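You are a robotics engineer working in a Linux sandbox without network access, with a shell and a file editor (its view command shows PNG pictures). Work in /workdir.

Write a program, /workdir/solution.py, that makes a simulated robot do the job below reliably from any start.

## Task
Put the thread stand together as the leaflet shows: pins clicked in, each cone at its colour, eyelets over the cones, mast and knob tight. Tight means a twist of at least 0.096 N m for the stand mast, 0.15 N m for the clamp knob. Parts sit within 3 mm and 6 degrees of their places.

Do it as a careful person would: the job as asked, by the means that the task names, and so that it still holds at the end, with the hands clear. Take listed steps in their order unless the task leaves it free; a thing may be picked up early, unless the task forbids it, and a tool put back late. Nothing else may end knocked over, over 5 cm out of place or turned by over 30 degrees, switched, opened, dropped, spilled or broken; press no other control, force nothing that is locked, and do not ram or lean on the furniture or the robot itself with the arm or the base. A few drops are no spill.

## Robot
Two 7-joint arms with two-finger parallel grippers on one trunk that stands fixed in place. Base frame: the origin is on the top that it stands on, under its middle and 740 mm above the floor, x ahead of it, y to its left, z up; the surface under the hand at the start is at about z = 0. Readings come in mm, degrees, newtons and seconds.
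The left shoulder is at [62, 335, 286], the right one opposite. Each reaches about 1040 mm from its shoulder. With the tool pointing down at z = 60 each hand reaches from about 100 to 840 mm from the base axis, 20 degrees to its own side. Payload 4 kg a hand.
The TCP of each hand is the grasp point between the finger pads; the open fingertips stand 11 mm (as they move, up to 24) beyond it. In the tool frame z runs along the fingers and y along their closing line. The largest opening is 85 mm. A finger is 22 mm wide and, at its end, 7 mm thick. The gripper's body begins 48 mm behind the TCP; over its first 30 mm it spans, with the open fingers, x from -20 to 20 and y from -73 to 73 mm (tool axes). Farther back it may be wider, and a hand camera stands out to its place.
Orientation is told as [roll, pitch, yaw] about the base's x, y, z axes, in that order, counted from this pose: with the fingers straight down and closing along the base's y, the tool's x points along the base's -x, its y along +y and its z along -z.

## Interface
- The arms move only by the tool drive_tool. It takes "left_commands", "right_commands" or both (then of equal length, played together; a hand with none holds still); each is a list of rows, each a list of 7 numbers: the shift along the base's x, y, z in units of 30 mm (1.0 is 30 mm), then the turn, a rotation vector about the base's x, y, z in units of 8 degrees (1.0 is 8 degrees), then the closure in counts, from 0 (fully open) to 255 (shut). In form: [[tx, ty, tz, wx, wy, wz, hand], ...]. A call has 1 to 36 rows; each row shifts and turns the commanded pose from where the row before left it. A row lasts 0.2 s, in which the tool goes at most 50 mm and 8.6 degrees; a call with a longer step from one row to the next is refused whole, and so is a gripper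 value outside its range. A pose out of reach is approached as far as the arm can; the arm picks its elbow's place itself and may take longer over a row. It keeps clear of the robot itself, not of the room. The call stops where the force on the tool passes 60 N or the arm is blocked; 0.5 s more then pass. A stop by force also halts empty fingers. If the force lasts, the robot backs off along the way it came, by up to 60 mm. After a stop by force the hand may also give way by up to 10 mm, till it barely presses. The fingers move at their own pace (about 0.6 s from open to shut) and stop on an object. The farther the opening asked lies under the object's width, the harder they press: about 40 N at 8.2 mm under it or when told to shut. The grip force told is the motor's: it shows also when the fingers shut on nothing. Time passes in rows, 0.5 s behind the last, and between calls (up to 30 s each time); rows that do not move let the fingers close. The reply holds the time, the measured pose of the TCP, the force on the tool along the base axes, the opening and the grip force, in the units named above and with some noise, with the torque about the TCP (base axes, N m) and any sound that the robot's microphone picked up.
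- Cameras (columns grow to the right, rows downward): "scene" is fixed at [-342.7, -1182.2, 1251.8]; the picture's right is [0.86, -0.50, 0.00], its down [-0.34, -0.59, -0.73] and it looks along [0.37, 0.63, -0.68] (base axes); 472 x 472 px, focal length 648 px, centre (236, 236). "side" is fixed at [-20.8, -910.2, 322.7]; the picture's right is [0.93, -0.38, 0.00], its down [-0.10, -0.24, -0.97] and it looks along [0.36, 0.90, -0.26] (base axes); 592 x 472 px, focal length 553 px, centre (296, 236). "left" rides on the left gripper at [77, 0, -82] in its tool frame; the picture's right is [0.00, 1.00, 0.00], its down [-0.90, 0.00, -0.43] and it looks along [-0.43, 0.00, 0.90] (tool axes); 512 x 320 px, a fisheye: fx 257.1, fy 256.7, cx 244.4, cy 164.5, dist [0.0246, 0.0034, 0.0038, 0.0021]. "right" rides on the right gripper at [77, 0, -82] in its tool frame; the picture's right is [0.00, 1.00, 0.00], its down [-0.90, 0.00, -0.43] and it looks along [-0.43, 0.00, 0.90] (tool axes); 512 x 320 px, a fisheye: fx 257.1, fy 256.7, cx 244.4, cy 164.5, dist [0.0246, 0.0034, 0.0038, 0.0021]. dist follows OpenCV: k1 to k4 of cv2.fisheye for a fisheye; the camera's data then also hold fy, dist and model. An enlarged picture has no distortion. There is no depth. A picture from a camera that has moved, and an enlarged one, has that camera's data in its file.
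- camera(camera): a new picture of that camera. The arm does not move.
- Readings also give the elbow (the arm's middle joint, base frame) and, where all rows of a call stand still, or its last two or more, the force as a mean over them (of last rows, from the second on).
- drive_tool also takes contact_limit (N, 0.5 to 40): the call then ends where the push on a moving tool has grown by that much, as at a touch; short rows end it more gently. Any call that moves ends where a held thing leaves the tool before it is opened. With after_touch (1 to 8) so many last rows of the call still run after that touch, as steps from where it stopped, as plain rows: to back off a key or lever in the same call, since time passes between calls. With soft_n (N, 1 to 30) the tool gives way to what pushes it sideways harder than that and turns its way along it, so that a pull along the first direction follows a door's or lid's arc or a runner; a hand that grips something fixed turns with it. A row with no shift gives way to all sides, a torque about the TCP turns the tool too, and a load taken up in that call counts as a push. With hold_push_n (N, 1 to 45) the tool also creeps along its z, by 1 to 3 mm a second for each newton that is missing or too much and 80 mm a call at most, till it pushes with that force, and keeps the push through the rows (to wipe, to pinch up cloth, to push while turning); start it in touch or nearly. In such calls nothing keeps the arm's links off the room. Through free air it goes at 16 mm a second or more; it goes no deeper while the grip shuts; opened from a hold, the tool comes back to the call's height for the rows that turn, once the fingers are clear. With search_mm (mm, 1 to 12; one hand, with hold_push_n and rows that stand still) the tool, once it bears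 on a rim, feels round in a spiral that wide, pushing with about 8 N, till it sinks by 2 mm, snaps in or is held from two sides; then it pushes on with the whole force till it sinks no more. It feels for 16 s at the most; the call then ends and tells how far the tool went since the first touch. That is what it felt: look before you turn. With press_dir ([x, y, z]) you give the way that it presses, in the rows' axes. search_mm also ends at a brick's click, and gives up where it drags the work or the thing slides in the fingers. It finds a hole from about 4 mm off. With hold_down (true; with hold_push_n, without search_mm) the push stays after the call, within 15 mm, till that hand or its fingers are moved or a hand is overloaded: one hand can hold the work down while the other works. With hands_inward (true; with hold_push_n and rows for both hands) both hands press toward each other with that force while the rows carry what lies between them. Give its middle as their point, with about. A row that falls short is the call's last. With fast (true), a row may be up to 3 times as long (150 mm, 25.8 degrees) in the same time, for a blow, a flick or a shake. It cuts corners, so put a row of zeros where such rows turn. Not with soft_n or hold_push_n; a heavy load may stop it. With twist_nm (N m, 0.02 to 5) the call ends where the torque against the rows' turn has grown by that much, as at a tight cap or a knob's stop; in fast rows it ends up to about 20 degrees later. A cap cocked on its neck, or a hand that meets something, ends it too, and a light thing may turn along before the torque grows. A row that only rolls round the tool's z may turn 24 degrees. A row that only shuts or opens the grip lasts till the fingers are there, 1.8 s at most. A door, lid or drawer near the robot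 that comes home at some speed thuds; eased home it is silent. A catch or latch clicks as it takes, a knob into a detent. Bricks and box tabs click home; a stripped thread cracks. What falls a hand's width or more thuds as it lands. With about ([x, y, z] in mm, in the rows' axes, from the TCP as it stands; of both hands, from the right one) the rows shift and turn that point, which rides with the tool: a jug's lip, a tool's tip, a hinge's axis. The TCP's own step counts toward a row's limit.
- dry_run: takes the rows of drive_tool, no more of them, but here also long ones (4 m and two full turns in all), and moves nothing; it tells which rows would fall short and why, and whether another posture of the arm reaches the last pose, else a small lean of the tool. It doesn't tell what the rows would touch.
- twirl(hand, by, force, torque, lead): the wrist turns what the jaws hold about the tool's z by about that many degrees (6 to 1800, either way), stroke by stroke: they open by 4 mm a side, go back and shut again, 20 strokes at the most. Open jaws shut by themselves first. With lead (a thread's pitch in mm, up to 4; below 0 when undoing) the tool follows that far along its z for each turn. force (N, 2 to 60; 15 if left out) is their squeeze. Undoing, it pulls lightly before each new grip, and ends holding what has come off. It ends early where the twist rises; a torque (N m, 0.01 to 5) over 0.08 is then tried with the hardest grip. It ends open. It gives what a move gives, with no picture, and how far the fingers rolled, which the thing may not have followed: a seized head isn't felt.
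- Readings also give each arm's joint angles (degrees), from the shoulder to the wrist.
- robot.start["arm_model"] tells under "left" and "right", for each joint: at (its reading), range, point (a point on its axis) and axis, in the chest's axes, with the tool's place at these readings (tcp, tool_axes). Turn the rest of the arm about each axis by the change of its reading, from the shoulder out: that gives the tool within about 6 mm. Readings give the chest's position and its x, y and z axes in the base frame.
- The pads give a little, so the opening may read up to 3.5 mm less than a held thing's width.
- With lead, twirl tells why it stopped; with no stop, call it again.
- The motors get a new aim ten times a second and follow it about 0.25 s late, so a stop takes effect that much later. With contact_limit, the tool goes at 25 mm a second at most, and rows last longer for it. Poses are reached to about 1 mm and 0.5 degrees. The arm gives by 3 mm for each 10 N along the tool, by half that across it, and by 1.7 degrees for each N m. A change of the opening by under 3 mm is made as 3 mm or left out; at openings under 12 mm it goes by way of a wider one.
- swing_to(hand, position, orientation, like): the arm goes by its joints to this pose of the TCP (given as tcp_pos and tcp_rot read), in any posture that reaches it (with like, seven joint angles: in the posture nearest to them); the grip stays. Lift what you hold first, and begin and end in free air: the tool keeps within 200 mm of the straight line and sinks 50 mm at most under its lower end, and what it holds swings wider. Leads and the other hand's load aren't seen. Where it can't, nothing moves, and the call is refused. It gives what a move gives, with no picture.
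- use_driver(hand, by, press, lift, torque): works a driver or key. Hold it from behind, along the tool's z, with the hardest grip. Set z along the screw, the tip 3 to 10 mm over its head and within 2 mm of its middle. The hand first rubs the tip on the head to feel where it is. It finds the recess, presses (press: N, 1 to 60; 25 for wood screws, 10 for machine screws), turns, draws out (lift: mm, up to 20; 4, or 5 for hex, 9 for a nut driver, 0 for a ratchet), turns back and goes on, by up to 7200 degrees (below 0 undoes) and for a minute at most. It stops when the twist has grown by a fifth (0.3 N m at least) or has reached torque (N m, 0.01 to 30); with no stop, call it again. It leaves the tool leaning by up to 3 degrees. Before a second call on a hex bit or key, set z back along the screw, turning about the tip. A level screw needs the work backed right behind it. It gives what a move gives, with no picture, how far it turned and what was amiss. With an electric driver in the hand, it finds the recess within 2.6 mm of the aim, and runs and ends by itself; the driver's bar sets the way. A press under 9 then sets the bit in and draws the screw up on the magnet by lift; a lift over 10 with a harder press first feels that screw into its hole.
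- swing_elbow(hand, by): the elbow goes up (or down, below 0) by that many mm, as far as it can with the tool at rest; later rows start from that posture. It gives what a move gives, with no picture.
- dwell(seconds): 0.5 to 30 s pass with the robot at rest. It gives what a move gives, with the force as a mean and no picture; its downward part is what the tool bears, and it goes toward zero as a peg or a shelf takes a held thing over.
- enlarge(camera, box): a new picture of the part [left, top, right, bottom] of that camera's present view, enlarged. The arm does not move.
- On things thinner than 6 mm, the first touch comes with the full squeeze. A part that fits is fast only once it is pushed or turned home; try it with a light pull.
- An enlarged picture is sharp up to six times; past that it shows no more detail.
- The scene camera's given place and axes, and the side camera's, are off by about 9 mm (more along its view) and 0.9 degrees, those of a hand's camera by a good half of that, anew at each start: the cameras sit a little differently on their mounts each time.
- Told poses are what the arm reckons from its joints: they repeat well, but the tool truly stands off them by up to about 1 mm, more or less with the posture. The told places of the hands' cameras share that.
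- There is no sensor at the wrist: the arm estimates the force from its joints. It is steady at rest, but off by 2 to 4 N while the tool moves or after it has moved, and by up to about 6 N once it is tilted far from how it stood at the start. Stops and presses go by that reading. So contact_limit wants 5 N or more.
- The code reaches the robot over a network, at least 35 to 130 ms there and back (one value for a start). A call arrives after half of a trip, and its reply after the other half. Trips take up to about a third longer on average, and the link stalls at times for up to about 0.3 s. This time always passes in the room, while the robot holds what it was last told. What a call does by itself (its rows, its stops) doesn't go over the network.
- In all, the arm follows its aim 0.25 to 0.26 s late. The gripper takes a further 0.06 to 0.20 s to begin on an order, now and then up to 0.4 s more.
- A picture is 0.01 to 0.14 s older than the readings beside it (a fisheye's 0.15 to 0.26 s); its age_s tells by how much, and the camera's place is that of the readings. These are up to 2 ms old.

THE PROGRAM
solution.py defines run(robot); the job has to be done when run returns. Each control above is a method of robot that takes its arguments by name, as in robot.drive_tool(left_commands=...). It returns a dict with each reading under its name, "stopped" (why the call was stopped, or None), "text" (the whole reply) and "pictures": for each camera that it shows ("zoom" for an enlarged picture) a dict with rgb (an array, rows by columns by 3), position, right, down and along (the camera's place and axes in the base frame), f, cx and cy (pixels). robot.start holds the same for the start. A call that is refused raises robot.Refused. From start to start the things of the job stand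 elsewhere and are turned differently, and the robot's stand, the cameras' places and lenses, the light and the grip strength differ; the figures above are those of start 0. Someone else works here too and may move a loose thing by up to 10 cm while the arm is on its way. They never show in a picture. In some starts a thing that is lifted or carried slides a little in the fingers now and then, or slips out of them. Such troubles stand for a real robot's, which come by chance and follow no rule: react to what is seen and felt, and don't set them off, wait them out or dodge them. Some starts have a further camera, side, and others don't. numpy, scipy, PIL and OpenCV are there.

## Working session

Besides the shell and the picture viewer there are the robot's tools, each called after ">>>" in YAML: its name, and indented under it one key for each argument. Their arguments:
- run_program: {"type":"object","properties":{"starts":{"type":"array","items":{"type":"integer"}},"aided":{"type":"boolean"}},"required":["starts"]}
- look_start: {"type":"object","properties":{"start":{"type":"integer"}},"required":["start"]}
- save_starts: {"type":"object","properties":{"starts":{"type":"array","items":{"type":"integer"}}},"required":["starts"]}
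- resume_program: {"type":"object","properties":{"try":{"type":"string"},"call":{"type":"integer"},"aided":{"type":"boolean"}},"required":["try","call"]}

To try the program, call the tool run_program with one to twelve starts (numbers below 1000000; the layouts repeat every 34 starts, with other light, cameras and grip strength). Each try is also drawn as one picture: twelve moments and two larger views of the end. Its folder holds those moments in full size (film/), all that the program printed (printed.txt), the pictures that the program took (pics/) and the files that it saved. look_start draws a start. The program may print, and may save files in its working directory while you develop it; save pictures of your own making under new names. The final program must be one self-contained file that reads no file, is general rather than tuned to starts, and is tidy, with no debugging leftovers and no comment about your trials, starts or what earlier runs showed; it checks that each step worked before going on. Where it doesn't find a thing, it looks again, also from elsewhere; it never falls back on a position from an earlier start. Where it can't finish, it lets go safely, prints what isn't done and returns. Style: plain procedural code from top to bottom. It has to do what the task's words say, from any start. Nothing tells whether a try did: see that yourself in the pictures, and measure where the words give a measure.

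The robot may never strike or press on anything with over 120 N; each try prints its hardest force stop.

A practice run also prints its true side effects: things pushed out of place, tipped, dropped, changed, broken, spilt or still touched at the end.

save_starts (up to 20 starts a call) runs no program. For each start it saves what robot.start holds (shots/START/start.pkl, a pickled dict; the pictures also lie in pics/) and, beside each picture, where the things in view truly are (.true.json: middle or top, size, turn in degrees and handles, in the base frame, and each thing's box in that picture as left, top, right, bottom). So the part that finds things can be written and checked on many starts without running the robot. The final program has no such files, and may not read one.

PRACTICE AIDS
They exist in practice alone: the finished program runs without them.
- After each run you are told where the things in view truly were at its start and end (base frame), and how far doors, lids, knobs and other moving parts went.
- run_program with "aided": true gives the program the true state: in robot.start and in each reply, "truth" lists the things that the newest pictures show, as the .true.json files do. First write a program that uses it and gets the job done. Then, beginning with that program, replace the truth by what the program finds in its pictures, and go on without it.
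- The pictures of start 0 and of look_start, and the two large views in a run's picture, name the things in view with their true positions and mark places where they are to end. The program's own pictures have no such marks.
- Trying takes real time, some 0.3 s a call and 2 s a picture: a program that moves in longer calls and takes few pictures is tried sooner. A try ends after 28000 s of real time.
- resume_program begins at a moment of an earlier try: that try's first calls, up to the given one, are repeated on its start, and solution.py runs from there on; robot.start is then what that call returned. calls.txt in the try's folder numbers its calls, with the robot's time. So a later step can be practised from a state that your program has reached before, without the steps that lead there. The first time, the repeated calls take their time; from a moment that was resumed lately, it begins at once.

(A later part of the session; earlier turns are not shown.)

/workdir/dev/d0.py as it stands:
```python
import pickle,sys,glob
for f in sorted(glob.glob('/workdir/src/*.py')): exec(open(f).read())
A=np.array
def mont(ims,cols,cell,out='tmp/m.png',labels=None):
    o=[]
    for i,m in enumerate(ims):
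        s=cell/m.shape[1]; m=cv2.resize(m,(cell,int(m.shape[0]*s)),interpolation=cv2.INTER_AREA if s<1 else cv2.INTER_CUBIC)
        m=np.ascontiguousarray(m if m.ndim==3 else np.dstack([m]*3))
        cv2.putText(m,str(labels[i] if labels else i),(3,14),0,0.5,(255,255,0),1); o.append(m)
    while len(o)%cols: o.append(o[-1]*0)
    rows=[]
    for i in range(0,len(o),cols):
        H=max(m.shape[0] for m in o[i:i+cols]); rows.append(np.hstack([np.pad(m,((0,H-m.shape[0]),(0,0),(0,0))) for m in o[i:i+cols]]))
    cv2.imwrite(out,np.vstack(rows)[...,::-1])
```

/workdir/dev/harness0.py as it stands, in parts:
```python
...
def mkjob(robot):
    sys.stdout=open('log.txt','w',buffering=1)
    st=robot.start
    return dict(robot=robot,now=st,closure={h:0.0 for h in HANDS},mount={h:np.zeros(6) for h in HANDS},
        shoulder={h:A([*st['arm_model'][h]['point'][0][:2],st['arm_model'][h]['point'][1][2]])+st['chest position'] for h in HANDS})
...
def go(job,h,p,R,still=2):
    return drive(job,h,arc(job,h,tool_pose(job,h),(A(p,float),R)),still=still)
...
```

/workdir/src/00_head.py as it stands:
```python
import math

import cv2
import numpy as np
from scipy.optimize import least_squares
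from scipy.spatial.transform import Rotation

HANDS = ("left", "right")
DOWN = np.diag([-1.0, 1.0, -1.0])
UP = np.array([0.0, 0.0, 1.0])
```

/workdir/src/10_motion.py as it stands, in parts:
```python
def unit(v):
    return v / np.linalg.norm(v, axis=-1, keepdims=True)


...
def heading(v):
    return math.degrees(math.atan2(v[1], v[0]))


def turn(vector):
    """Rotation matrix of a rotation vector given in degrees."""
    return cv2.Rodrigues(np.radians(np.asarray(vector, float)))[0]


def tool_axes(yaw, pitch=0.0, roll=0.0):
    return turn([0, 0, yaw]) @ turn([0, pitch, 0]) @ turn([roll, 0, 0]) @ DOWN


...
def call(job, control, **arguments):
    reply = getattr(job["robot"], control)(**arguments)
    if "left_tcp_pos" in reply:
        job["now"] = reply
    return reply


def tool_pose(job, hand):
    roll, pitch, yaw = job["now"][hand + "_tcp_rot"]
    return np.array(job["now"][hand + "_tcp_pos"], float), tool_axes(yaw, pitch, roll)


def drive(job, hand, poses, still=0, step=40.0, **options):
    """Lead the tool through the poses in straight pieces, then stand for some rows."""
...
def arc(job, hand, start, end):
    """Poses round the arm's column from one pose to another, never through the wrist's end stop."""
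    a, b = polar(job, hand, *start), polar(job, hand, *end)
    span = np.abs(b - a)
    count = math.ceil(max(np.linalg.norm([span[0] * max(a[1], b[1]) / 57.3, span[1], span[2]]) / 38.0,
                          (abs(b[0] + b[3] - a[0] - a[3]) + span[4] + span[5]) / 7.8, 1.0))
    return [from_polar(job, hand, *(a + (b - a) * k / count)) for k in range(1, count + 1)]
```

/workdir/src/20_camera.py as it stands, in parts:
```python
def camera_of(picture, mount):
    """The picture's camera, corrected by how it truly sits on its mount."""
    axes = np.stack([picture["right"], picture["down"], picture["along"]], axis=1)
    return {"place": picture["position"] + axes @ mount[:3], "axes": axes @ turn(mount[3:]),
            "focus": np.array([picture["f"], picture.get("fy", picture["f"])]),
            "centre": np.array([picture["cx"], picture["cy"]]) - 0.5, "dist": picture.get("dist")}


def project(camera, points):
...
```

View /workdir/tmp/m.png

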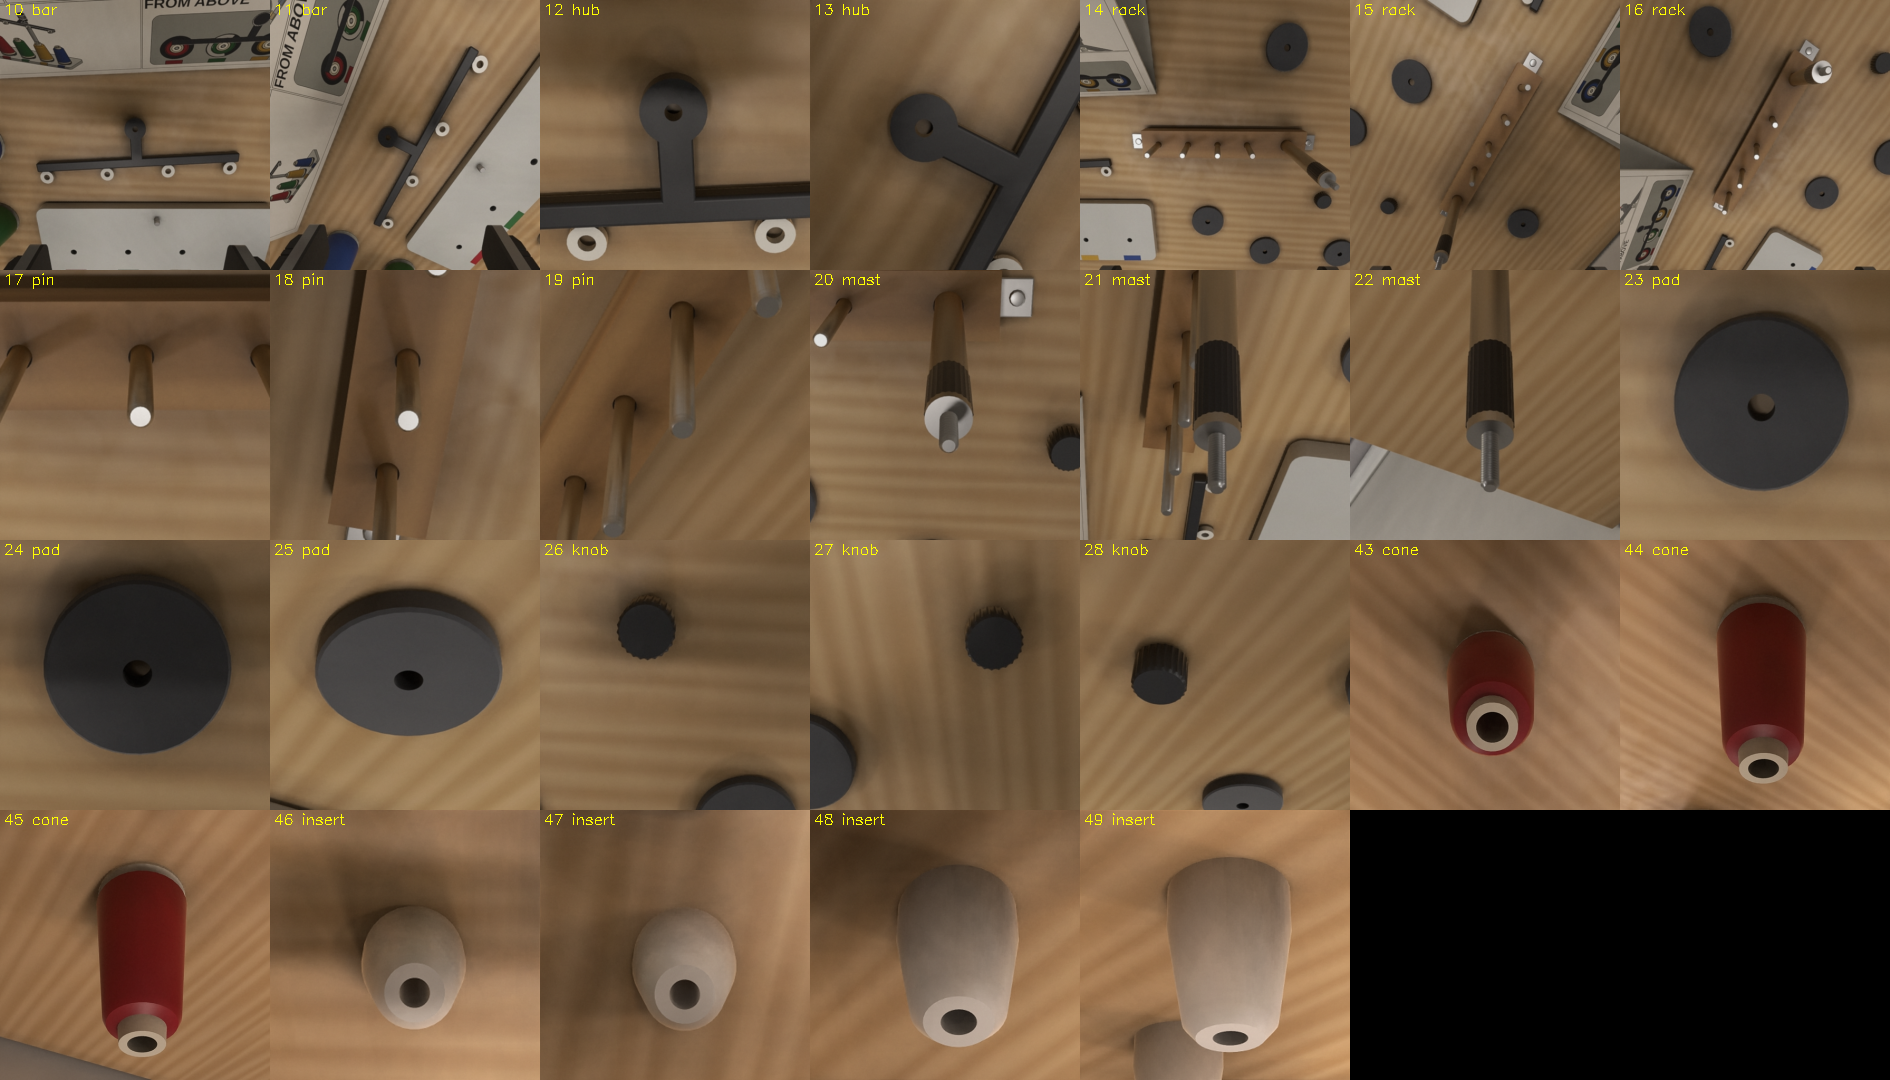

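```bash
cd /workdir; cat > src/30_fit.py <<'E'


def into(pose, points):
    return (points - pose[0]) @ pose[1]


def out_of(pose, points):
    return points @ pose[1].T + pose[0]


def circle(centre, radius, count=48, start=0.0, span=360.0):
    """Points and tangents of a level circle or arc."""
    angle = np.radians(start + span * (np.arange(count) + 0.5) / count)
    outward = np.stack([np.cos(angle), np.sin(angle), 0 * angle], axis=1)
    return np.hstack([np.asarray(centre, float) + radius * outward, np.cross(UP, outward)])


def line(start, end, spacing):
    start, end = np.array(start, float), np.array(end, float)
    count = max(1, round(np.linalg.norm(end - start) / spacing))
    points = start + (end - start) * (np.arange(count)[:, None] + 0.5) / count
    return np.hstack([points, np.tile(unit(end - start), (count, 1))])


def hidden_by_part(profile, points, eye, margin):
    """Which points (in the part's frame) lie behind a turned part as seen from the eye."""
    radii, heights = np.array(profile, float).T
    levels = np.linspace(heights[0] + 0.2, heights[-1] - 0.2, 50)
    rays = eye - points
    share = (levels - points[:, 2:]) / np.where(np.abs(rays[:, 2:]) < 1e-6, 1e-6, rays[:, 2:])
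    aside = np.linalg.norm(points[:, None, :2] + share[..., None] * rays[:, None, :2], axis=2)
    return ((share > 0) & (share < 1) & (aside < np.interp(levels, heights, radii) + margin)).any(axis=1)


def hidden_by_box(low, high, points, eye):
    rays = np.where(np.abs(eye - points) < 1e-6, 1e-6, eye - points)
    a, b = (np.array(low) - points) / rays, (np.array(high) - points) / rays
    return np.maximum(np.minimum(a, b).max(axis=1), 0.0) < np.minimum(np.maximum(a, b).min(axis=1), 1.0)


def fingertip(opening):
    """How far the fingertips stand beyond the TCP at an opening."""
    return math.sqrt(57.5 ** 2 - (opening / 2.0 - 5.5) ** 2) - 33.0


def hidden_by_fingers(picture, points, eye):
    half, tip = picture["opening"] / 2.0, fingertip(min(picture["opening"], 85.0))
    points, eye = into(picture["tool"], points), into(picture["tool"], eye)
    hidden = np.zeros(len(points), bool)
    for side in ([1, 1, 1], [1, -1, 1]):
        hidden |= hidden_by_box([-12.5, half - 0.8, tip - 40], [12.5, half + 14, tip + 1.5], points * side, eye * side)
        hidden |= hidden_by_box([-21, half + 2, -80], [21, 75, tip - 36], points * side, eye * side)
    return hidden


def turned_outline(shape, eye):
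    """Edges that a turned part shows to an eye, both in the part's frame: its silhouette and its rings."""
    profile = np.array([(0.0, shape["profile"][0][1]), *shape["profile"], (0.0, shape["profile"][-1][1])], float)
    steps = np.diff(profile, axis=0)
    normals = unit(np.stack([steps[:, 1], -steps[:, 0]], axis=1))
    limit = (normals[:, 0] * profile[:-1, 0] + normals[:, 1] * (profile[:-1, 1] - eye[2]))
    lean = normals[:, 0] * math.hypot(eye[0], eye[1])
    edges = [circle([0, 0, z], r) for r, z in shape["rings"]]
    for k in range(1, len(steps)):
        if tuple(profile[k]) not in shape["rings"]:
            ring = circle([0, 0, profile[k, 1]], profile[k, 0], 64)
            toward = np.cos(np.arctan2(ring[:, 1], ring[:, 0]) - math.atan2(eye[1], eye[0]))
            edges.append(ring[(lean[k - 1] * toward > limit[k - 1]) != (lean[k] * toward > limit[k])])
        if abs(limit[k]) < abs(lean[k]):
            for side in (-1, 1):
                outward = turn([0, 0, heading(eye) + side * math.degrees(math.acos(limit[k] / lean[k]))])[:, 0]
                edges.append(line(*[r * outward + z * UP for r, z in profile[k:k + 2]], 2.0))
    edges = np.vstack(edges)
    return edges[~hidden_by_part(shape["profile"], edges[:, :3], eye, -0.25)]


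def visible_edges(picture, camera, shape, pose, screens):
    """The shape's edges (in its own frame) that show in the picture; screens are other turned parts."""
    edges = shape["edges"] if "edges" in shape else turned_outline(shape, into(pose, camera["place"]))
    points = out_of(pose, edges[:, :3])
    pixels = project(camera, points)
    keep = (pixels > 6).all(axis=1) & (pixels < np.array(picture["rgb"].shape[1::-1]) - 7).all(axis=1)
    keep &= ~hidden_by_fingers(picture, points, camera["place"])
    for other, where in screens:
        keep &= ~hidden_by_part(other["profile"], into(where, points), into(where, camera["place"]), 1.5)
    return edges[keep]


def edge_pixels(camera, edges, pose):
    pixels = project(camera, out_of(pose, edges[:, :3]))
    along = unit(project(camera, out_of(pose, edges[:, :3] + 0.1 * edges[:, 3:])) - pixels + 1e-9)
    return pixels, along[:, ::-1] * [1, -1]


def sample(image, pixels):
    flat = pixels.reshape(-1, pixels.shape[-2], 2).astype(np.float32)
    values = [cv2.remap(image, flat[k:k + 30000], None, cv2.INTER_LINEAR, borderMode=cv2.BORDER_REPLICATE)
              for k in range(0, len(flat), 30000)]
    return np.concatenate(values).reshape(pixels.shape[:-1] + image.shape[2:])


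def slopes(picture, blur):
    """Slopes of brightness and two colour differences along the picture's axes, relative to the brightness."""
    rgb = cv2.GaussianBlur(picture["rgb"].astype(np.float32), (0, 0), blur)
    mixed = rgb @ np.float32([[0.33, -1.0, -0.5], [0.34, 0.0, 1.0], [0.33, 1.0, -0.5]])
    level = cv2.GaussianBlur(mixed[..., 0], (0, 0), 25.0)[..., None] + 15.0
    return [cv2.Sobel(mixed, cv2.CV_32F, dx, 1 - dx) * (blur / 3.2) / level for dx in (1, 0)]


def contrast(slope, pixels, normals):
    """Size of the step across the normals at the pixels."""
    return np.linalg.norm(sample(slope[0], pixels) * normals[..., :1] + sample(slope[1], pixels) * normals[..., 1:], axis=-1)


def nearest_edges(slope, pixels, normals, reach):
    """Offset along each normal to the best edge within reach, and that edge's contrast."""
    offsets = np.linspace(-reach, reach, int(4 * reach) + 1)
    across = pixels[:, None] + offsets[:, None] * normals[:, None]
    strength = np.mean([contrast(slope, across + k * normals[:, None, ::-1] * [1, -1], normals[:, None])
                        for k in (-1.5, 0.0, 1.5)], axis=0)
    peak = (strength[:, 1:-1] >= strength[:, :-2]) & (strength[:, 1:-1] >= strength[:, 2:])
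    best = 1 + (np.sqrt(strength[:, 1:-1]) * peak * np.exp(-(offsets[1:-1] / reach) ** 2)).argmax(axis=1)
    before, at, after = (strength[np.arange(len(best)), best + k] for k in (-1, 0, 1))
    fine = np.clip(0.5 * (before - after) / np.minimum(before - 2 * at + after, -1e-9), -0.5, 0.5)
    return offsets[best] + fine * (offsets[1] - offsets[0]), at * peak.any(axis=1)


def nudged(pose, change):
    """The pose shifted by change[:3] and turned about its origin by change[3:]."""
    return pose[0] + change[:3], turn(change[3:]) @ pose[1]


def search_pose(job, pictures, shape, pose, freedoms, grids, screens=()):
    """The pose on a grid of changes along the freedoms at which the shape's edges show best."""
    changes = np.stack(np.meshgrid(*grids), axis=-1).reshape(-1, len(grids)) @ freedoms
    turns = Rotation.from_rotvec(changes[:, 3:], degrees=True).as_matrix()
    score = np.zeros(len(changes))
    for picture in pictures:
        camera = camera_of(picture, job["mount"][picture["hand"]])
        edges = visible_edges(picture, camera, shape, pose, screens)
        edges = edges[::1 + len(edges) // 250]
        if len(edges) < 8:
            continue
        scale = camera["focus"][0] / np.linalg.norm(pose[0] - camera["place"])
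        slope = slopes(picture, max(1.0, 0.4 * scale * (grids[0][1] - grids[0][0])))
        points = (edges[:, :3] @ pose[1].T) @ turns.transpose(0, 2, 1) + (pose[0] + changes[:, None, :3])
        strength = contrast(slope, project(camera, points), edge_pixels(camera, edges, pose)[1])
        score += np.tanh(strength / 0.15).sum(axis=1)
    return nudged(pose, changes[score.argmax()])


def refine_pose(job, pictures, shape, pose, freedoms, screens=(), reach=2.0):
    """Fit the shape's edges to the pictures. Gives the pose and the share of the edges that were met."""
    views = [(p, camera_of(p, job["mount"][p["hand"]]), slopes(p, 1.0)) for p in pictures]
    share = 0.0
    for narrowing in (1.0, 0.7, 0.5, 0.35, 0.25, 0.25):
        rows, misses, weights, met = [], [], [], []
        for picture, camera, slope in views:
            edges = visible_edges(picture, camera, shape, pose, screens)
            if len(edges) < 8:
                continue
            pixels, normals = edge_pixels(camera, edges, pose)
            scale = camera["focus"][0] / np.linalg.norm(pose[0] - camera["place"])
            window = max(2.5, reach * narrowing * scale)
            offset, strength = nearest_edges(slope, pixels, normals, window)
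            moved = [project(camera, out_of(nudged(pose, 0.1 * way), edges[:, :3])) - pixels for way in freedoms]
            rows.append(10.0 * (np.array(moved) * normals).sum(axis=2).T)
            misses.append(offset)
            weights.append(np.tanh(strength / 0.1) ** 2 / (1.0 + (offset / (0.4 * window)) ** 2))
            met.append((np.abs(offset) < max(1.2, 0.3 * scale)) & (strength > 0.04))
        if not rows:
            return pose, 0.0
        rows, misses, weights = np.vstack(rows), np.concatenate(misses), np.concatenate(weights)
        weighted = rows.T * weights
        step = np.linalg.solve(weighted @ rows + 0.5 * np.eye(len(freedoms)), weighted @ misses)
        pose, share = nudged(pose, step @ freedoms), float(np.concatenate(met).mean())
    return pose, share
E
cat >> dev/d0.py <<'E'
def overlay(job,pic,shape,pose,screens=(),img=None,up=1):
    cam=camera_of(pic,job['mount'][pic['hand']]); e=visible_edges(pic,cam,shape,pose,screens)
    im=pic['rgb'].copy() if img is None else img
    if up>1 and img is None: im=cv2.resize(im,None,fx=up,fy=up,interpolation=cv2.INTER_CUBIC)
    for u,v in (project(cam,out_of(pose,e[:,:3]))+0.5)*up-0.5: cv2.circle(im,(int(round(u*8)),int(round(v*8))),6,(0,255,0),-1,cv2.LINE_AA,3)
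    return im
def back(cam,uv,z):
    d=np.c_[(np.atleast_2d(uv)-cam['centre'])/cam['focus'],np.ones(len(np.atleast_2d(uv)))]@cam['axes'].T
    return cam['place']+d*((z-cam['place'][2])/d[:,2])[:,None]
E
cat > dev/cal2.py <<'E'
exec(open('dev/d0.py').read())
D=pickle.load(open('runs/007_start2/geo.pkl','rb'))
job=dict(mount={'left':A([-1,.5,-20.6,.59,-.24,0.2]),'right':A([-.25,1,-3.8,-.42,0,-.17])})
hole=dict(edges=circle([0,0,0],4.5,48)); XY=np.eye(6)[:2]; I=np.eye(3)
obs=[]
for p in D:
    if p['tag']!='base': continue
    for i,y in enumerate((-40,40,120,200)):
        pose=(A([321,y+1,19.]),I); g=np.arange(-5,5.1,0.7)
        pose=search_pose(job,[p],hole,pose,XY,[g,g]); pose,s=refine_pose(job,[p],hole,pose,XY,reach=1.0)
        cam=camera_of(p,job['mount'][p['hand']])
        if s>0.7 and len(visible_edges(p,cam,hole,pose,()))==48: obs.append((p,i,project(cam,pose[0])))
for h in HANDS:
  for usef in (0,1):
    O=[o for o in obs if o[0]['hand']==h]
    def res(x):
        out=[]
        for p,i,uv in O:
            cam=camera_of(p,x[:6]); cam['focus']=cam['focus']*(1+usef*x[10])
            P=x[6:9]+turn([0,0,x[9]])@A([0,(i-1.5)*80,0]); out.append(back(cam,uv,P[2])[0,:2]-P[:2])
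        return np.r_[np.concatenate(out),x[10]*1e-3]
    s=least_squares(res,np.r_[job['mount'][h],321,80,19,0,0]); 
    cov=np.linalg.pinv(s.jac.T@s.jac)*np.var(s.fun)
    print(h,len(O),s.x.round(3),'rms',np.std(s.fun).round(3)); print('   sd',np.sqrt(np.diag(cov)).round(2))
    if not usef: np.save(f'tmp/mount2_{h}.npy',s.x[:6])
E
python3 -c "import numpy as np; np.set_printoptions(suppress=True,linewidth=200); exec(open('dev/cal2.py').read())"
```

```text
left 23 [ -3.065   0.146 -20.737   0.498   0.255   0.127 321.662  81.711  19.392   0.12    0.   ] rms 0.111
   sd [  0.17   0.15   0.15   0.03   0.04   0.02   0.03   0.03   0.12   0.03 111.49]
left 23 [ -3.043   0.206 -21.678   0.509   0.252   0.125 321.647  81.706  19.371   0.121   0.004] rms 0.108
   sd [0.17 0.15 0.56 0.03 0.03 0.02 0.03 0.03 0.12 0.02 0.  ]
right 19 [ -1.049   0.29   -4.728  -0.599   0.089  -0.215 320.466  80.931  19.607   0.048   0.   ] rms 0.096
   sd [ 0.16  0.14  0.15  0.03  0.03  0.03  0.03  0.03  0.12  0.02 96.17]
right 19 [ -1.1     0.394  -6.037  -0.573   0.097  -0.213 320.453  80.941  19.568   0.048   0.005] rms 0.092
   sd [0.15 0.15 0.73 0.03 0.03 0.02 0.03 0.03 0.11 0.02 0.  ]
```

```bash
cd /workdir; cat > dev/g0.py <<'E'
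exec(open('dev/d0.py').read()); np.set_printoptions(suppress=True,linewidth=200,precision=2)
D=pickle.load(open('runs/007_start2/geo.pkl','rb'))
job=dict(mount={h:np.load(f'tmp/mount2_{h}.npy') for h in HANDS})
I=np.eye(3); XY=np.eye(6)[:2]
def plane(p,o,ex,ey,xr,yr,s,tick=10):
    X,Y=np.meshgrid(np.arange(xr[0],xr[1],1/s),np.arange(yr[1],yr[0],-1/s))
    P=A(o,float)+X[...,None]*A(ex)+Y[...,None]*A(ey)
    im=sample(p['rgb'],project(camera_of(p,job['mount'][p['hand']]),P)).copy()
    im=(255*(im/255)**0.7).astype(np.uint8)
    for x in range(int(np.ceil(xr[0]/tick))*tick,xr[1],tick):
        for y in range(int(np.ceil(yr[0]/tick))*tick,yr[1],tick):
            cv2.circle(im,(int((x-xr[0])*s),int((yr[1]-y)*s)),1 if (x%50 or y%50) else 2,(0,255,0) if (x or y) else (255,0,0),-1)
    return im
E
python3 - <<'E'
exec(open('dev/g0.py').read())
a=plane(D[9],[320.47,80.93,19.5],[0,-1,0],[1,0,0],(-180,180),(-60,90),3.5)
b=plane(D[10],[470,108,10],turn([0,0,-87])[:,0],turn([0,0,-87])[:,1],(-180,180),(-50,50),3.5)
c=plane(D[14],[495,-110,40],[0,-1,0],[1,0,0],(-70,290),(-50,50),3.5)
cv2.imwrite('tmp/m.png',np.vstack([a,b,c])[...,::-1])
E
```

```text
(no output)
```

View /workdir/tmp/m.png

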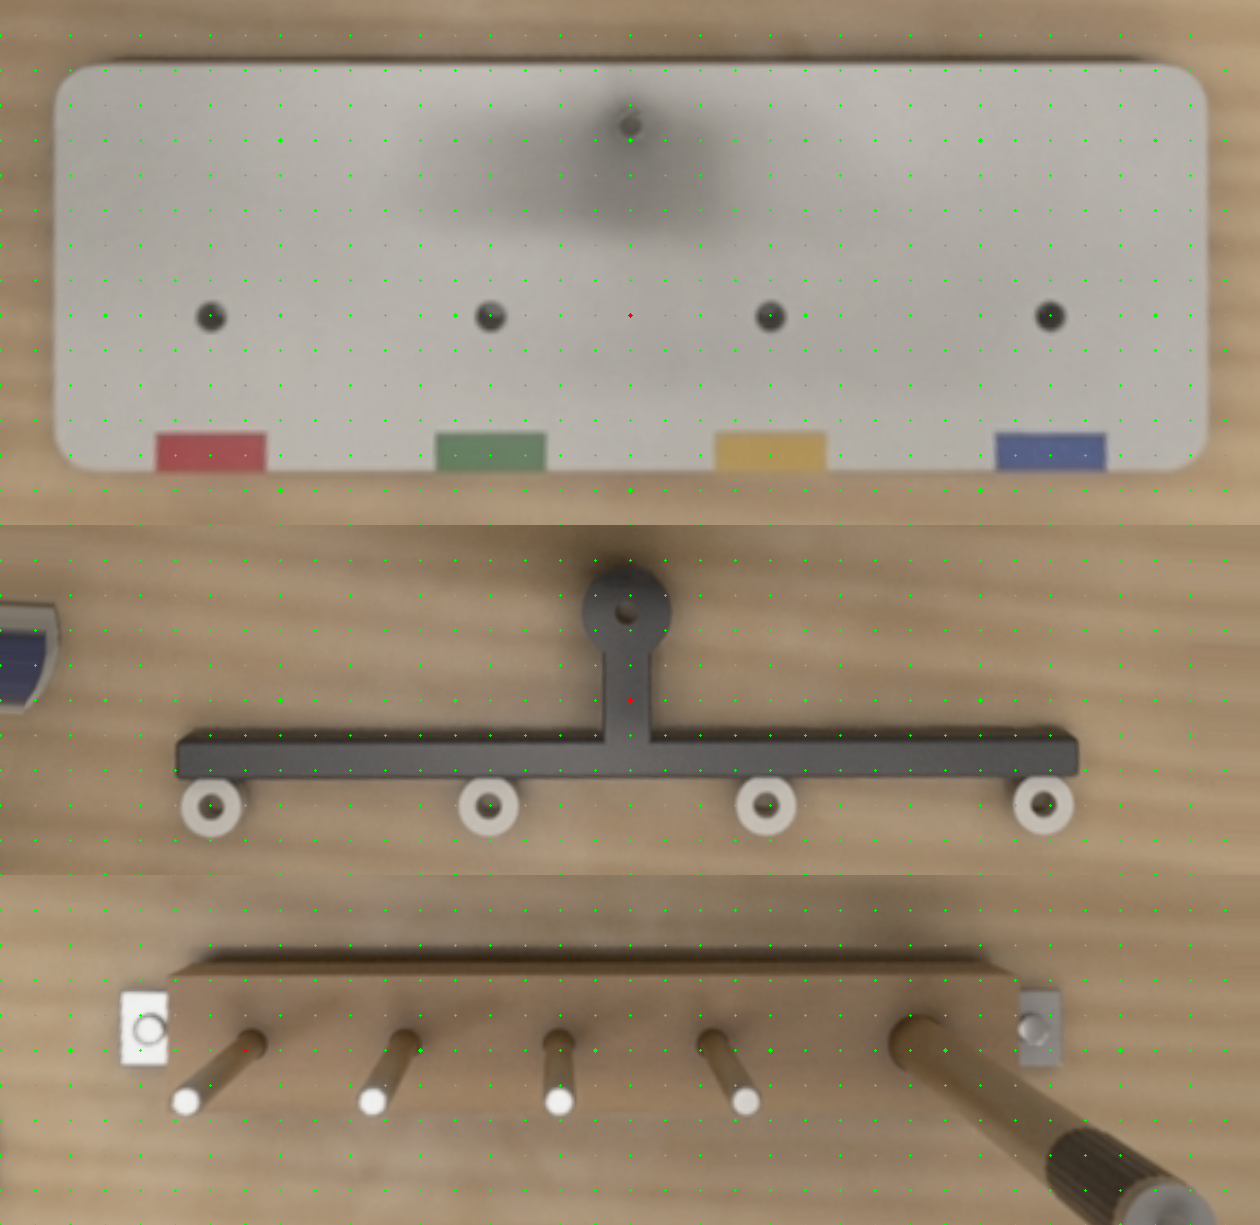

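```bash
cd /workdir; cat >> dev/g0.py <<'E'
from scipy.spatial import cKDTree
def shapefit(name,pics,mk,x0,reach=(2.5,1.5,1,0.6,0.5),fixed=()):
    x=A(x0,float); V=[(p,camera_of(p,job['mount'][p['hand']]),slopes(p,1.0)) for p in pics]
    for r in reach:
        M=[]
        for k,(p,cam,sl) in enumerate(V):
            shape,pose=mk(x,k); e=visible_edges(p,cam,shape,pose,()); px,n=edge_pixels(cam,e,pose)
            sc=cam['focus'][0]/np.linalg.norm(out_of(pose,e[:,:3].mean(0))-cam['place']); o,s=nearest_edges(sl,px,n,max(2.5,r*sc)); ok=s>0.04
            M.append(((px+n*o[:,None])[ok],sc))
        xs=x.copy()
        def res(x):
            out=[]
            for k,((p,cam,sl),(m,sc)) in enumerate(zip(V,M)):
                shape,pose=mk(x,k); e=visible_edges(p,cam,shape,pose,()); px,n=edge_pixels(cam,e,pose)
                i=cKDTree(px).query(m)[1]; out.append(((m-px[i])*n[i]).sum(1)/sc)
            return np.r_[np.concatenate(out),(x-xs)*0.05]
        f0=res(x)
        for it in range(3):
            f0=res(x); J=np.stack([np.clip((res(x+0.05*d)-res(x-0.05*d))/0.1,-3,3) for d in np.eye(len(x))],1)
            w=1/(1+(f0/(0.3*r))**2); x=x-np.linalg.solve(J.T*w@J+0.05*np.eye(len(x)),J.T*w@f0)
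    print(name,x,'mad',np.median(np.abs(res(x))).round(3))
    return [overlay(job,p,*mk(x,k)) for k,p in enumerate(pics)]
def at(x,y,z=0,yaw=0): return (A([x,y,z],float),turn([0,0,yaw]))
E
cat > dev/g1.py <<'E'
exec(open('dev/g0.py').read())
T=lambda t:[p for p in D if p['tag']==t]
O=[]
O+=shapefit('pad x y z0 r h hole',T('pad'),lambda x,k:(dict(profile=[(x[3],0),(x[3],x[4])],rings=[(x[5],x[4])]),at(*x[:3])),[354,-183,0,29,9,4.7])[1:]
def cone(x,k): return dict(profile=[(x[3],0),(x[4],x[5]),(x[6],x[7]),(x[8],x[9]),(x[10],x[11]),(x[12],108)],rings=[(x[12],108),(x[13],108)]),at(*x[:3])
O+=shapefit('cone',T('cone'),cone,[366.5,535.5,0,28,27,5,20.5,94,13.2,98,13,99,12.5,7.5])[1:]
def ins(x,k): return dict(profile=[(x[5],0),(x[6],x[7]),(x[8],x[9]),(x[10],44)],rings=[(x[11],44)]),at(*(x[:2] if k<2 else x[2:4]),x[4])
O+=shapefit('insert',T('insert'),ins,[280,294.5,204,188.5,0,17,17,10,13,38,9.5,4.7])[2:]
# knob
P=T('knob'); c=[]
for p in P:
    g=cv2.GaussianBlur(p['rgb'][...,0],(0,0),4); m=(g<0.45*np.median(g)).astype(np.uint8); n,l,st,ce=cv2.connectedComponentsWithStats(m)
    i=min(range(1,n),key=lambda i:np.linalg.norm(ce[i]-256)); c.append(back(camera_of(p,job['mount']['right']),ce[i],9)[0])
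print(A(c)); c=np.mean(c,0)
O+=shapefit('knob x y r h',P,lambda x,k:(dict(profile=[(x[2],0),(x[2],x[3])],rings=[]),at(*x[:2])),[c[0],c[1],13,18])[1:]
def pin(x,k): return dict(edges=np.vstack([circle([0,0,x[2]],x[3]),circle([0,0,x[4]],x[5],24,[180,100,300][k]+90,180)])),at(*x[:2])
O+=shapefit('pin x y top rtop racktop rhole',T('pin'),pin,[494.5,-154.5,106,3.3,34,4.7],reach=(1.5,1,0.6,0.5))[1:]
def mast(x,k): return dict(profile=[(x[2],x[3]),(x[2],x[4]),(x[5],x[4]+.01),(x[5],x[6]),(x[7],x[6]+.01),(x[7],x[8]-1),(x[7]-1,x[8])],rings=[(x[5],x[6])]),at(*x[:2])
P=T('mast'); 
O+=[overlay(job,p,*mast([494.5,-304.5,8.5,140,176,8,180,2.6,203],0)) for p in P]
mont(O,5,384)
E
python3 dev/g1.py
```

```text
pad x y z0 r h hole [ 353.86 -182.53   -0.89   28.81    9.16    4.51] mad 0.074
cone [366.28 536.68  -0.1   26.86  27.3    8.29  20.36  91.89  12.44  98.52  12.37  99.11  11.77   7.38] mad 0.107
insert [280.54 295.95 204.57 189.59  -0.39  16.87  16.96  12.23  12.55  39.98   8.98   4.52] mad 0.061
[[ 397.88 -385.34    9.  ]
 [ 398.01 -385.59    9.  ]
 [ 398.76 -387.1     9.  ]]
knob x y r h [ 397.41 -385.13   12.98   16.34] mad 0.185
pin x y top rtop racktop rhole [ 495.14 -154.18  105.59    3.02   29.86    4.7 ] mad 0.076
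```

View /workdir/tmp/m.png

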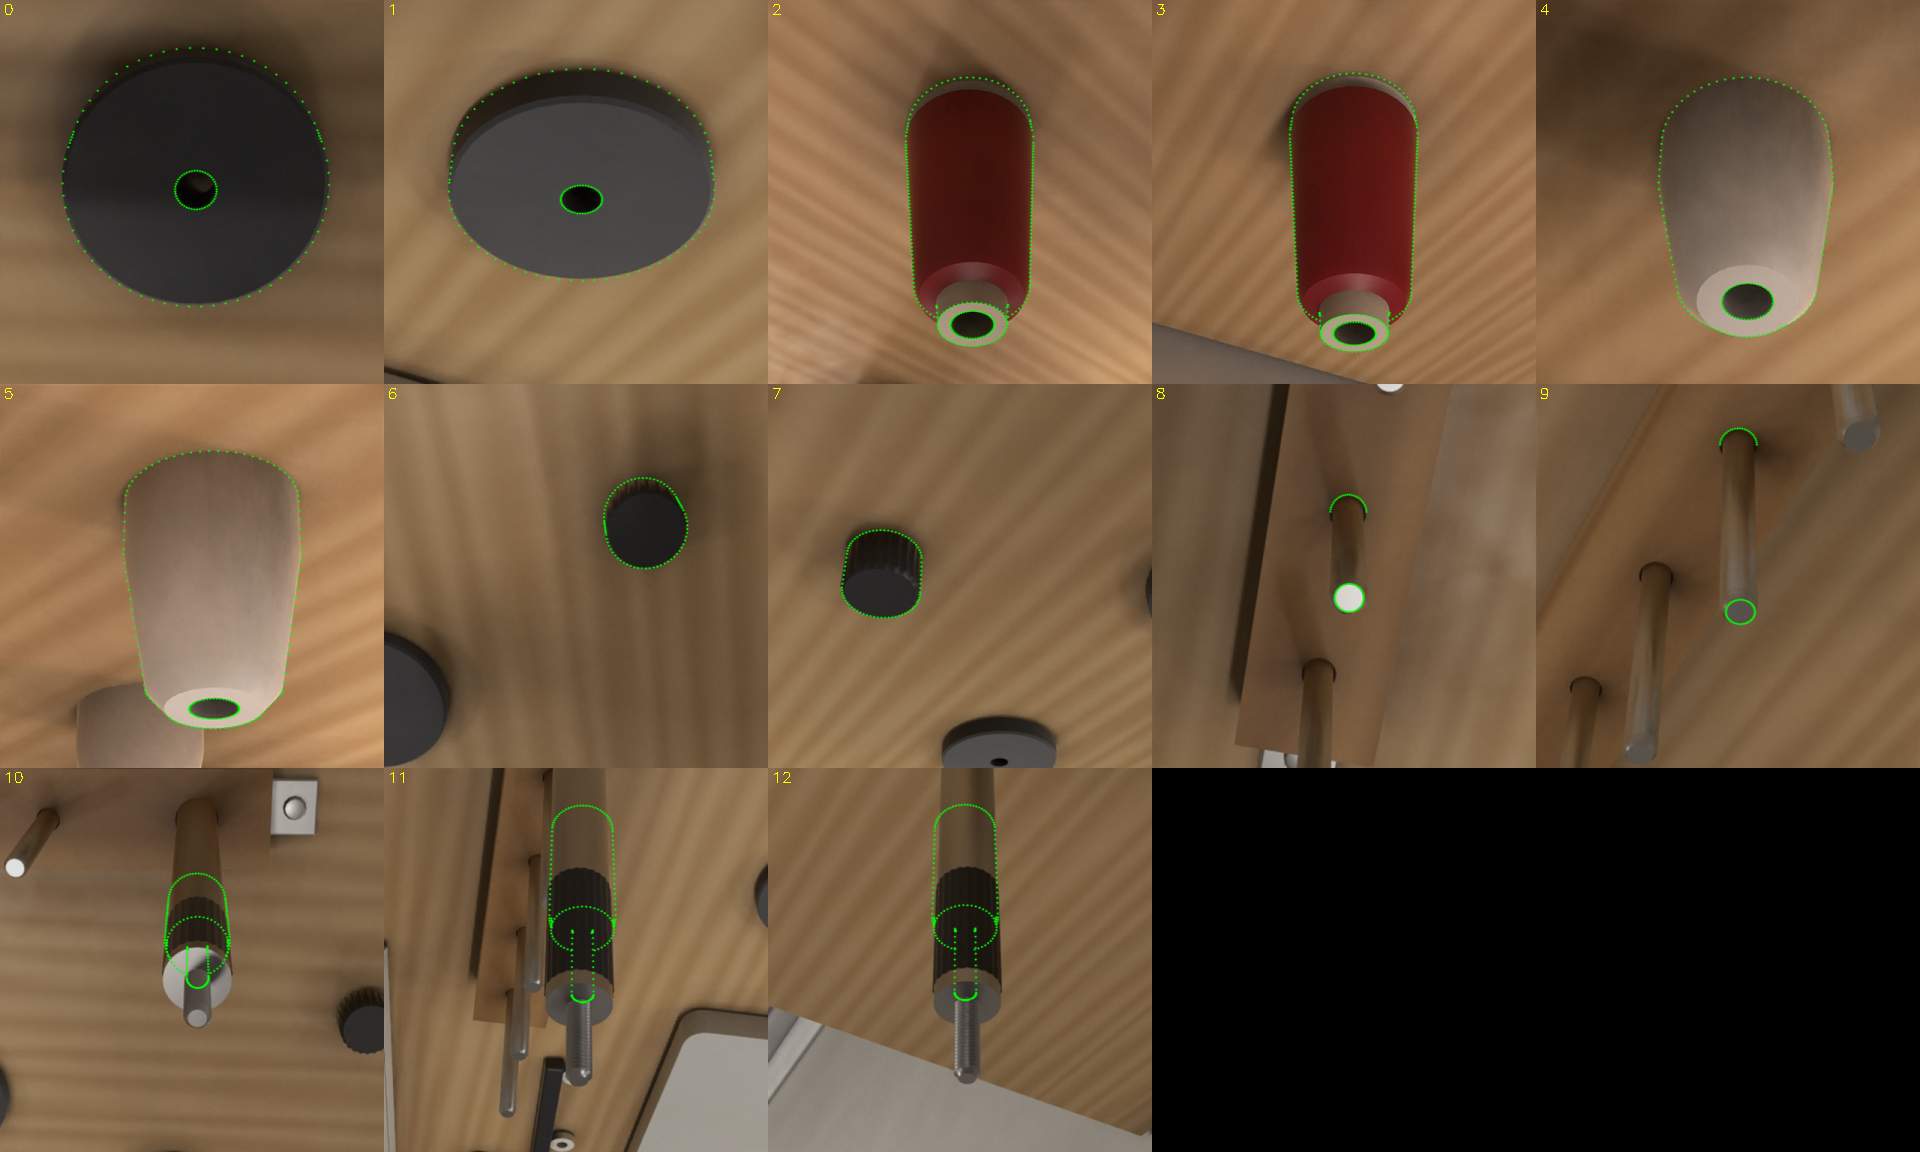

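```bash
cd /workdir; cat > dev/g2.py <<'E'
exec(open('dev/g0.py').read())
T=lambda t:[p for p in D if p['tag']==t]
O=[]
def mast(x,k): return dict(profile=[(x[2],x[3]),(x[2],x[4]),(x[5],x[4]+.01),(x[5],x[6]),(x[7],x[6]+.01),(x[7],x[8]-1),(x[9],x[8])],rings=[(x[5],x[6]),(x[2],x[4])]),at(*x[:2])
O+=shapefit('mast x y rsl z0 z1 r top rstud tip rtip',T('mast'),mast,[495,-304.3,8.3,166,202,8,206,2.5,226,1.8],reach=(1.5,1,0.6,0.5))
def base(x,k):
    L,y0,y1,r,mw,my=x[4:10]; z=x[10]
    e=[circle([u,0,z],4.5,32) for u in (-120,-40,40,120)]
    e+=[line([-L+r,y,z],[L-r,y,z],4) for y in (y0,y1)]+[line([u,y0+r,z],[u,y1-r,z],4) for u in (-L,L)]
    e+=[circle([sx*(L-r),y,z],r,6,a,90) for sx,y,a in ((1,y1-r,0),(-1,y1-r,90),(-1,y0+r,180),(1,y0+r,270))]
    for u in (-120,-40,40,120): e+=[line([u-mw,my,z],[u+mw,my,z],3),line([u-mw,my,z],[u-mw,y0,z],3),line([u+mw,my,z],[u+mw,y0,z],3)]
    return dict(edges=np.vstack(e)),at(x[0],x[1],0,x[2])
R=[p for p in D if p['hand']=='right' and p['tag'] in('base','whole')]
O+=shapefit('base x y yaw - L y0 y1 r mw my z',R,base,[320.47,80.93,-90,0,165,-44,72,12,16,-33.5,19.6],reach=(1.5,1,0.6))[1:3]
def stud(x,k): return dict(profile=[(x[2],20),(x[2],x[3]-1),(x[2]-1,x[3])],rings=[]),at(*x[:2])
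O+=shapefit('stud',[D[8],D[0],D[1],D[2],D[3],D[4],D[5]],stud,[376.5,81,4,34],reach=(1.5,1,0.6))[:1]
def bar(x,k):
    hy,hr,hh,sw,c0,c1,L,z,ez,er,eh=x[3:14]
    e=[circle([0,hy,z],hh,24),circle([0,hy,z],hr,40,-55,290)]+[line([s*sw,c1+1,z],[s*sw,hy-13,z],2) for s in (-1,1)]
    for s in (-1,1): e+=[line([s*(sw+1),c1,z],[s*L,c1,z],4),line([s*L,c0,z],[s*L,c1,z],3),line([s*52,c0,z],[s*108,c0,z],4),line([0,c0,z],[s*28,c0,z],4)]
    for u in (-120,-40,40,120): e+=[circle([u,0,ez],er,24,120,300),circle([u,0,ez],eh,16)]
    return dict(edges=np.vstack(e)),at(x[0],x[1],0,x[2])
O+=shapefit('bar x y yaw hy hr hh sw c0 c1 L z ez er eh',T('bar')+T('hub'),bar,[440,107.3,-86.8,56,13,3.3,7,8.5,18.5,130,9.5,8,8.8,4],reach=(2,1.5,1,0.6))[1:]
O+=[p['rgb'] for p in T('survey')][:8:2]+[T('survey')[k]['rgb'] for k in (3,7)]
mont(O,5,384)
E
python3 dev/g2.py
```

```text
mast x y rsl z0 z1 r top rstud tip rtip [ 495.2  -304.39    8.34  165.8   201.66    8.02  205.49    2.99  226.91    2.54] mad 0.081
base x y yaw - L y0 y1 r mw my z [320.49  80.94 -89.97   0.   164.7  -44.16  71.92  12.94  15.94 -33.02  19.64] mad 0.133
stud [376.72  81.16   4.    32.98] mad 0.152
bar x y yaw hy hr hh sw c0 c1 L z ez er eh [439.1  107.32 -86.82  56.07  13.05   3.36   7.12   8.24  18.42 129.4    9.23   7.49   8.51   3.54] mad 0.116
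```

View /workdir/tmp/m.png

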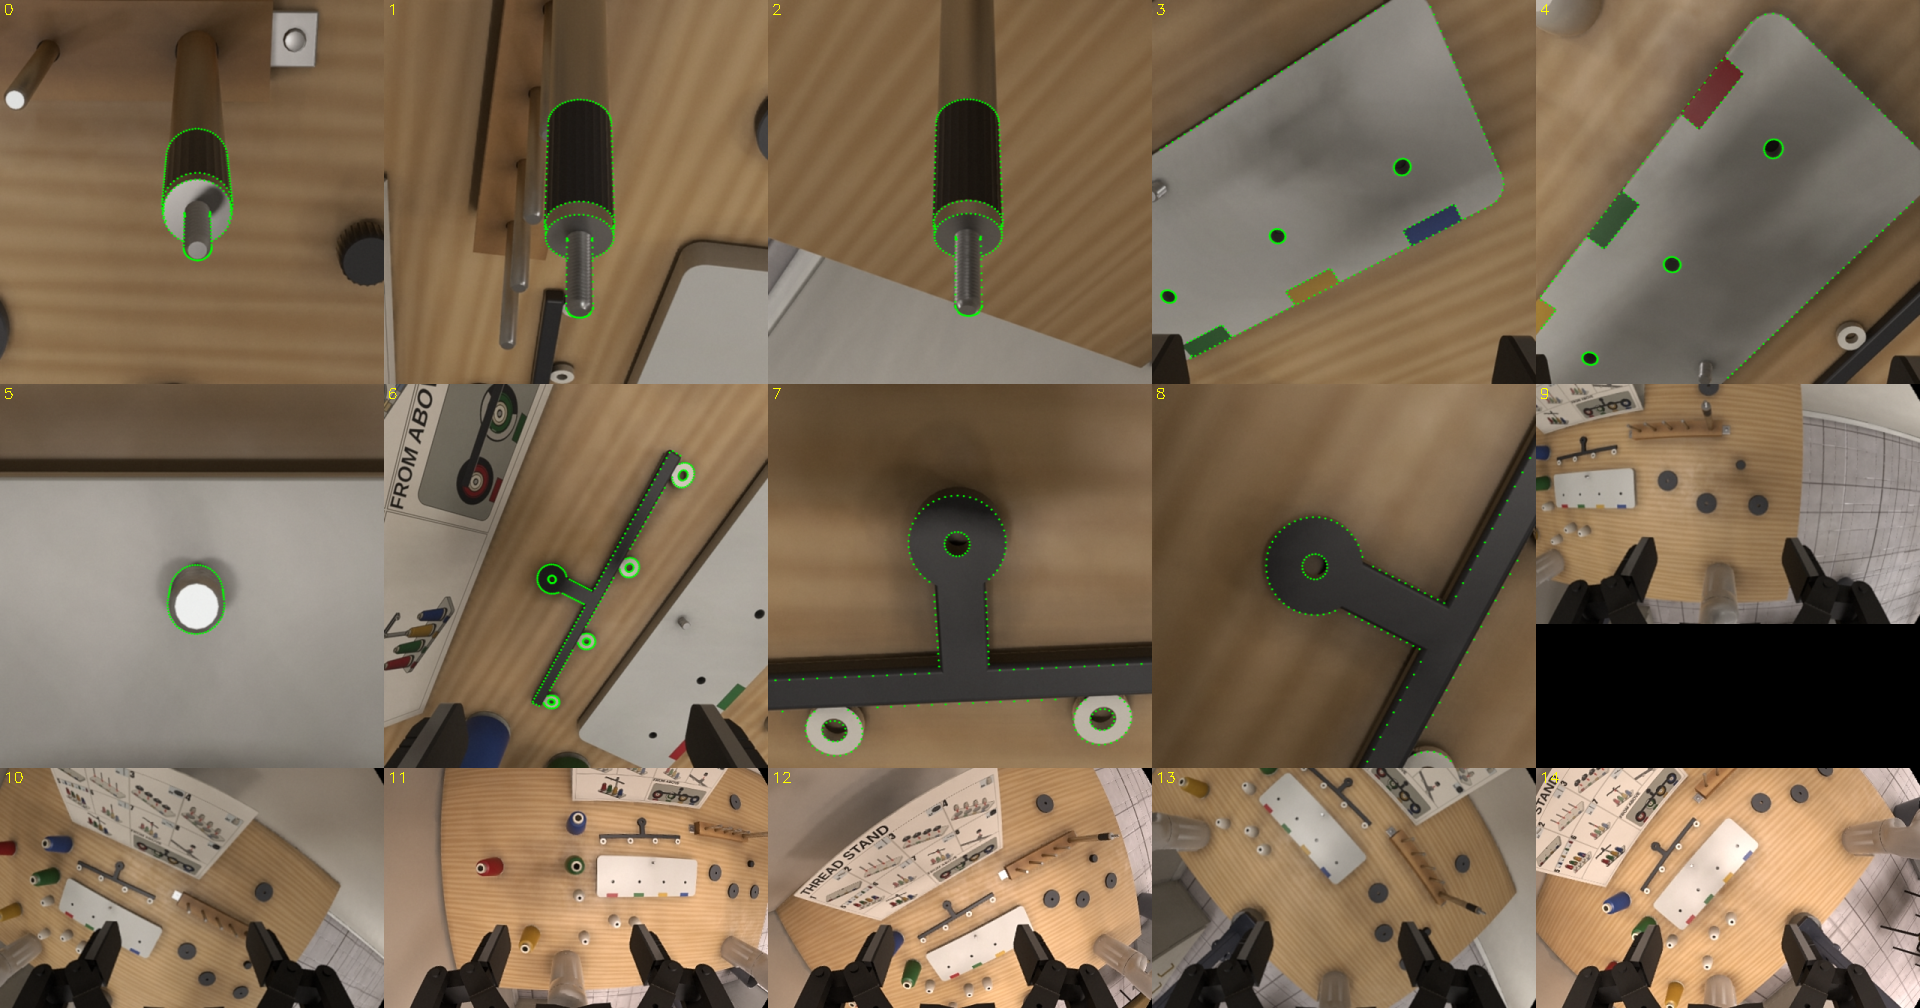

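```bash
cd /workdir
cat > dev/e5.py <<'E'
def run(robot):
    job=mkjob(robot); h='right'
    p,R=tool_pose(job,'left'); drive(job,'left',[(p+[0,150,150],R)])
    P=A([321,40,200.]); R=tool_axes(230); p,R0=tool_pose(job,h)
    go(job,h,p+[0,0,80],tool_axes(-60)); go(job,h,P,R)
    f=lambda:(tool_pose(job,h)[0]-P).round(1).tolist()
    def raw(d,n=1,still=2,**k): call(job,'drive_tool',right_commands=[[*(A(d)/30/n).tolist(),0,0,0,0]]*n+[[0]*7]*still,**k)
    print('start',f())
    for ax in range(3):
        o=[]
        for s in [0.4]*8+[-0.4]*8: raw(np.eye(3)[ax]*s); o.append(f()[ax])
        print('steps',ax,o)
    print('now',f()); o=[]
    for d in ([20,0,0],[-20,0,0],[0,20,0],[0,-20,0],[0,0,20],[0,0,-20],[20,0,0],[0,0,20],[0,0,20]):
        raw(d); raw(-A(d)); o.append(f())
    print('return from dirs',o); o=[]
    for d in ([3,0,0],[-3,0,0],[0,3,0],[0,-3,0],[0,0,3],[0,0,-3]):
        raw(d); raw(-A(d)); o.append(f())
    print('return from 3mm',o); o=[]
    for k in range(8): raw([0,0,-5]); o.append(f())
    print('down 5',o); raw([0,0,40]); o=[f()]
    for k in range(4): raw([0,0,-10],4,0,contact_limit=8); o.append(f())
    print('down contact',o); o=[]
    for k in range(4): call(job,'dwell',seconds=2); o.append(f())
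    print('dwell',o); o=[]
    raw([0,0,40])
    for rep in range(3):
      for d in ([20,0,0],[0,20,0],[0,-20,0]):
        raw(d)
        rows=[-A(d,float)]; last=np.zeros(3)
        for k,a in enumerate((2.0,1.6,1.2,0.9,0.6,0.3,0)):
            t=a*(-1)**k*A([0.7,-0.7,0.5])*(1,0.6,1.5)[rep]; rows.append(t-last); last=t
        call(job,'drive_tool',right_commands=[[*(r/30).tolist(),0,0,0,0] for r in rows]); o.append(f())
    print('dither',o)
E
cat src/00_head.py src/10_motion.py src/20_camera.py dev/harness0.py dev/e5.py > solution.py
```

```text
(no output)
```

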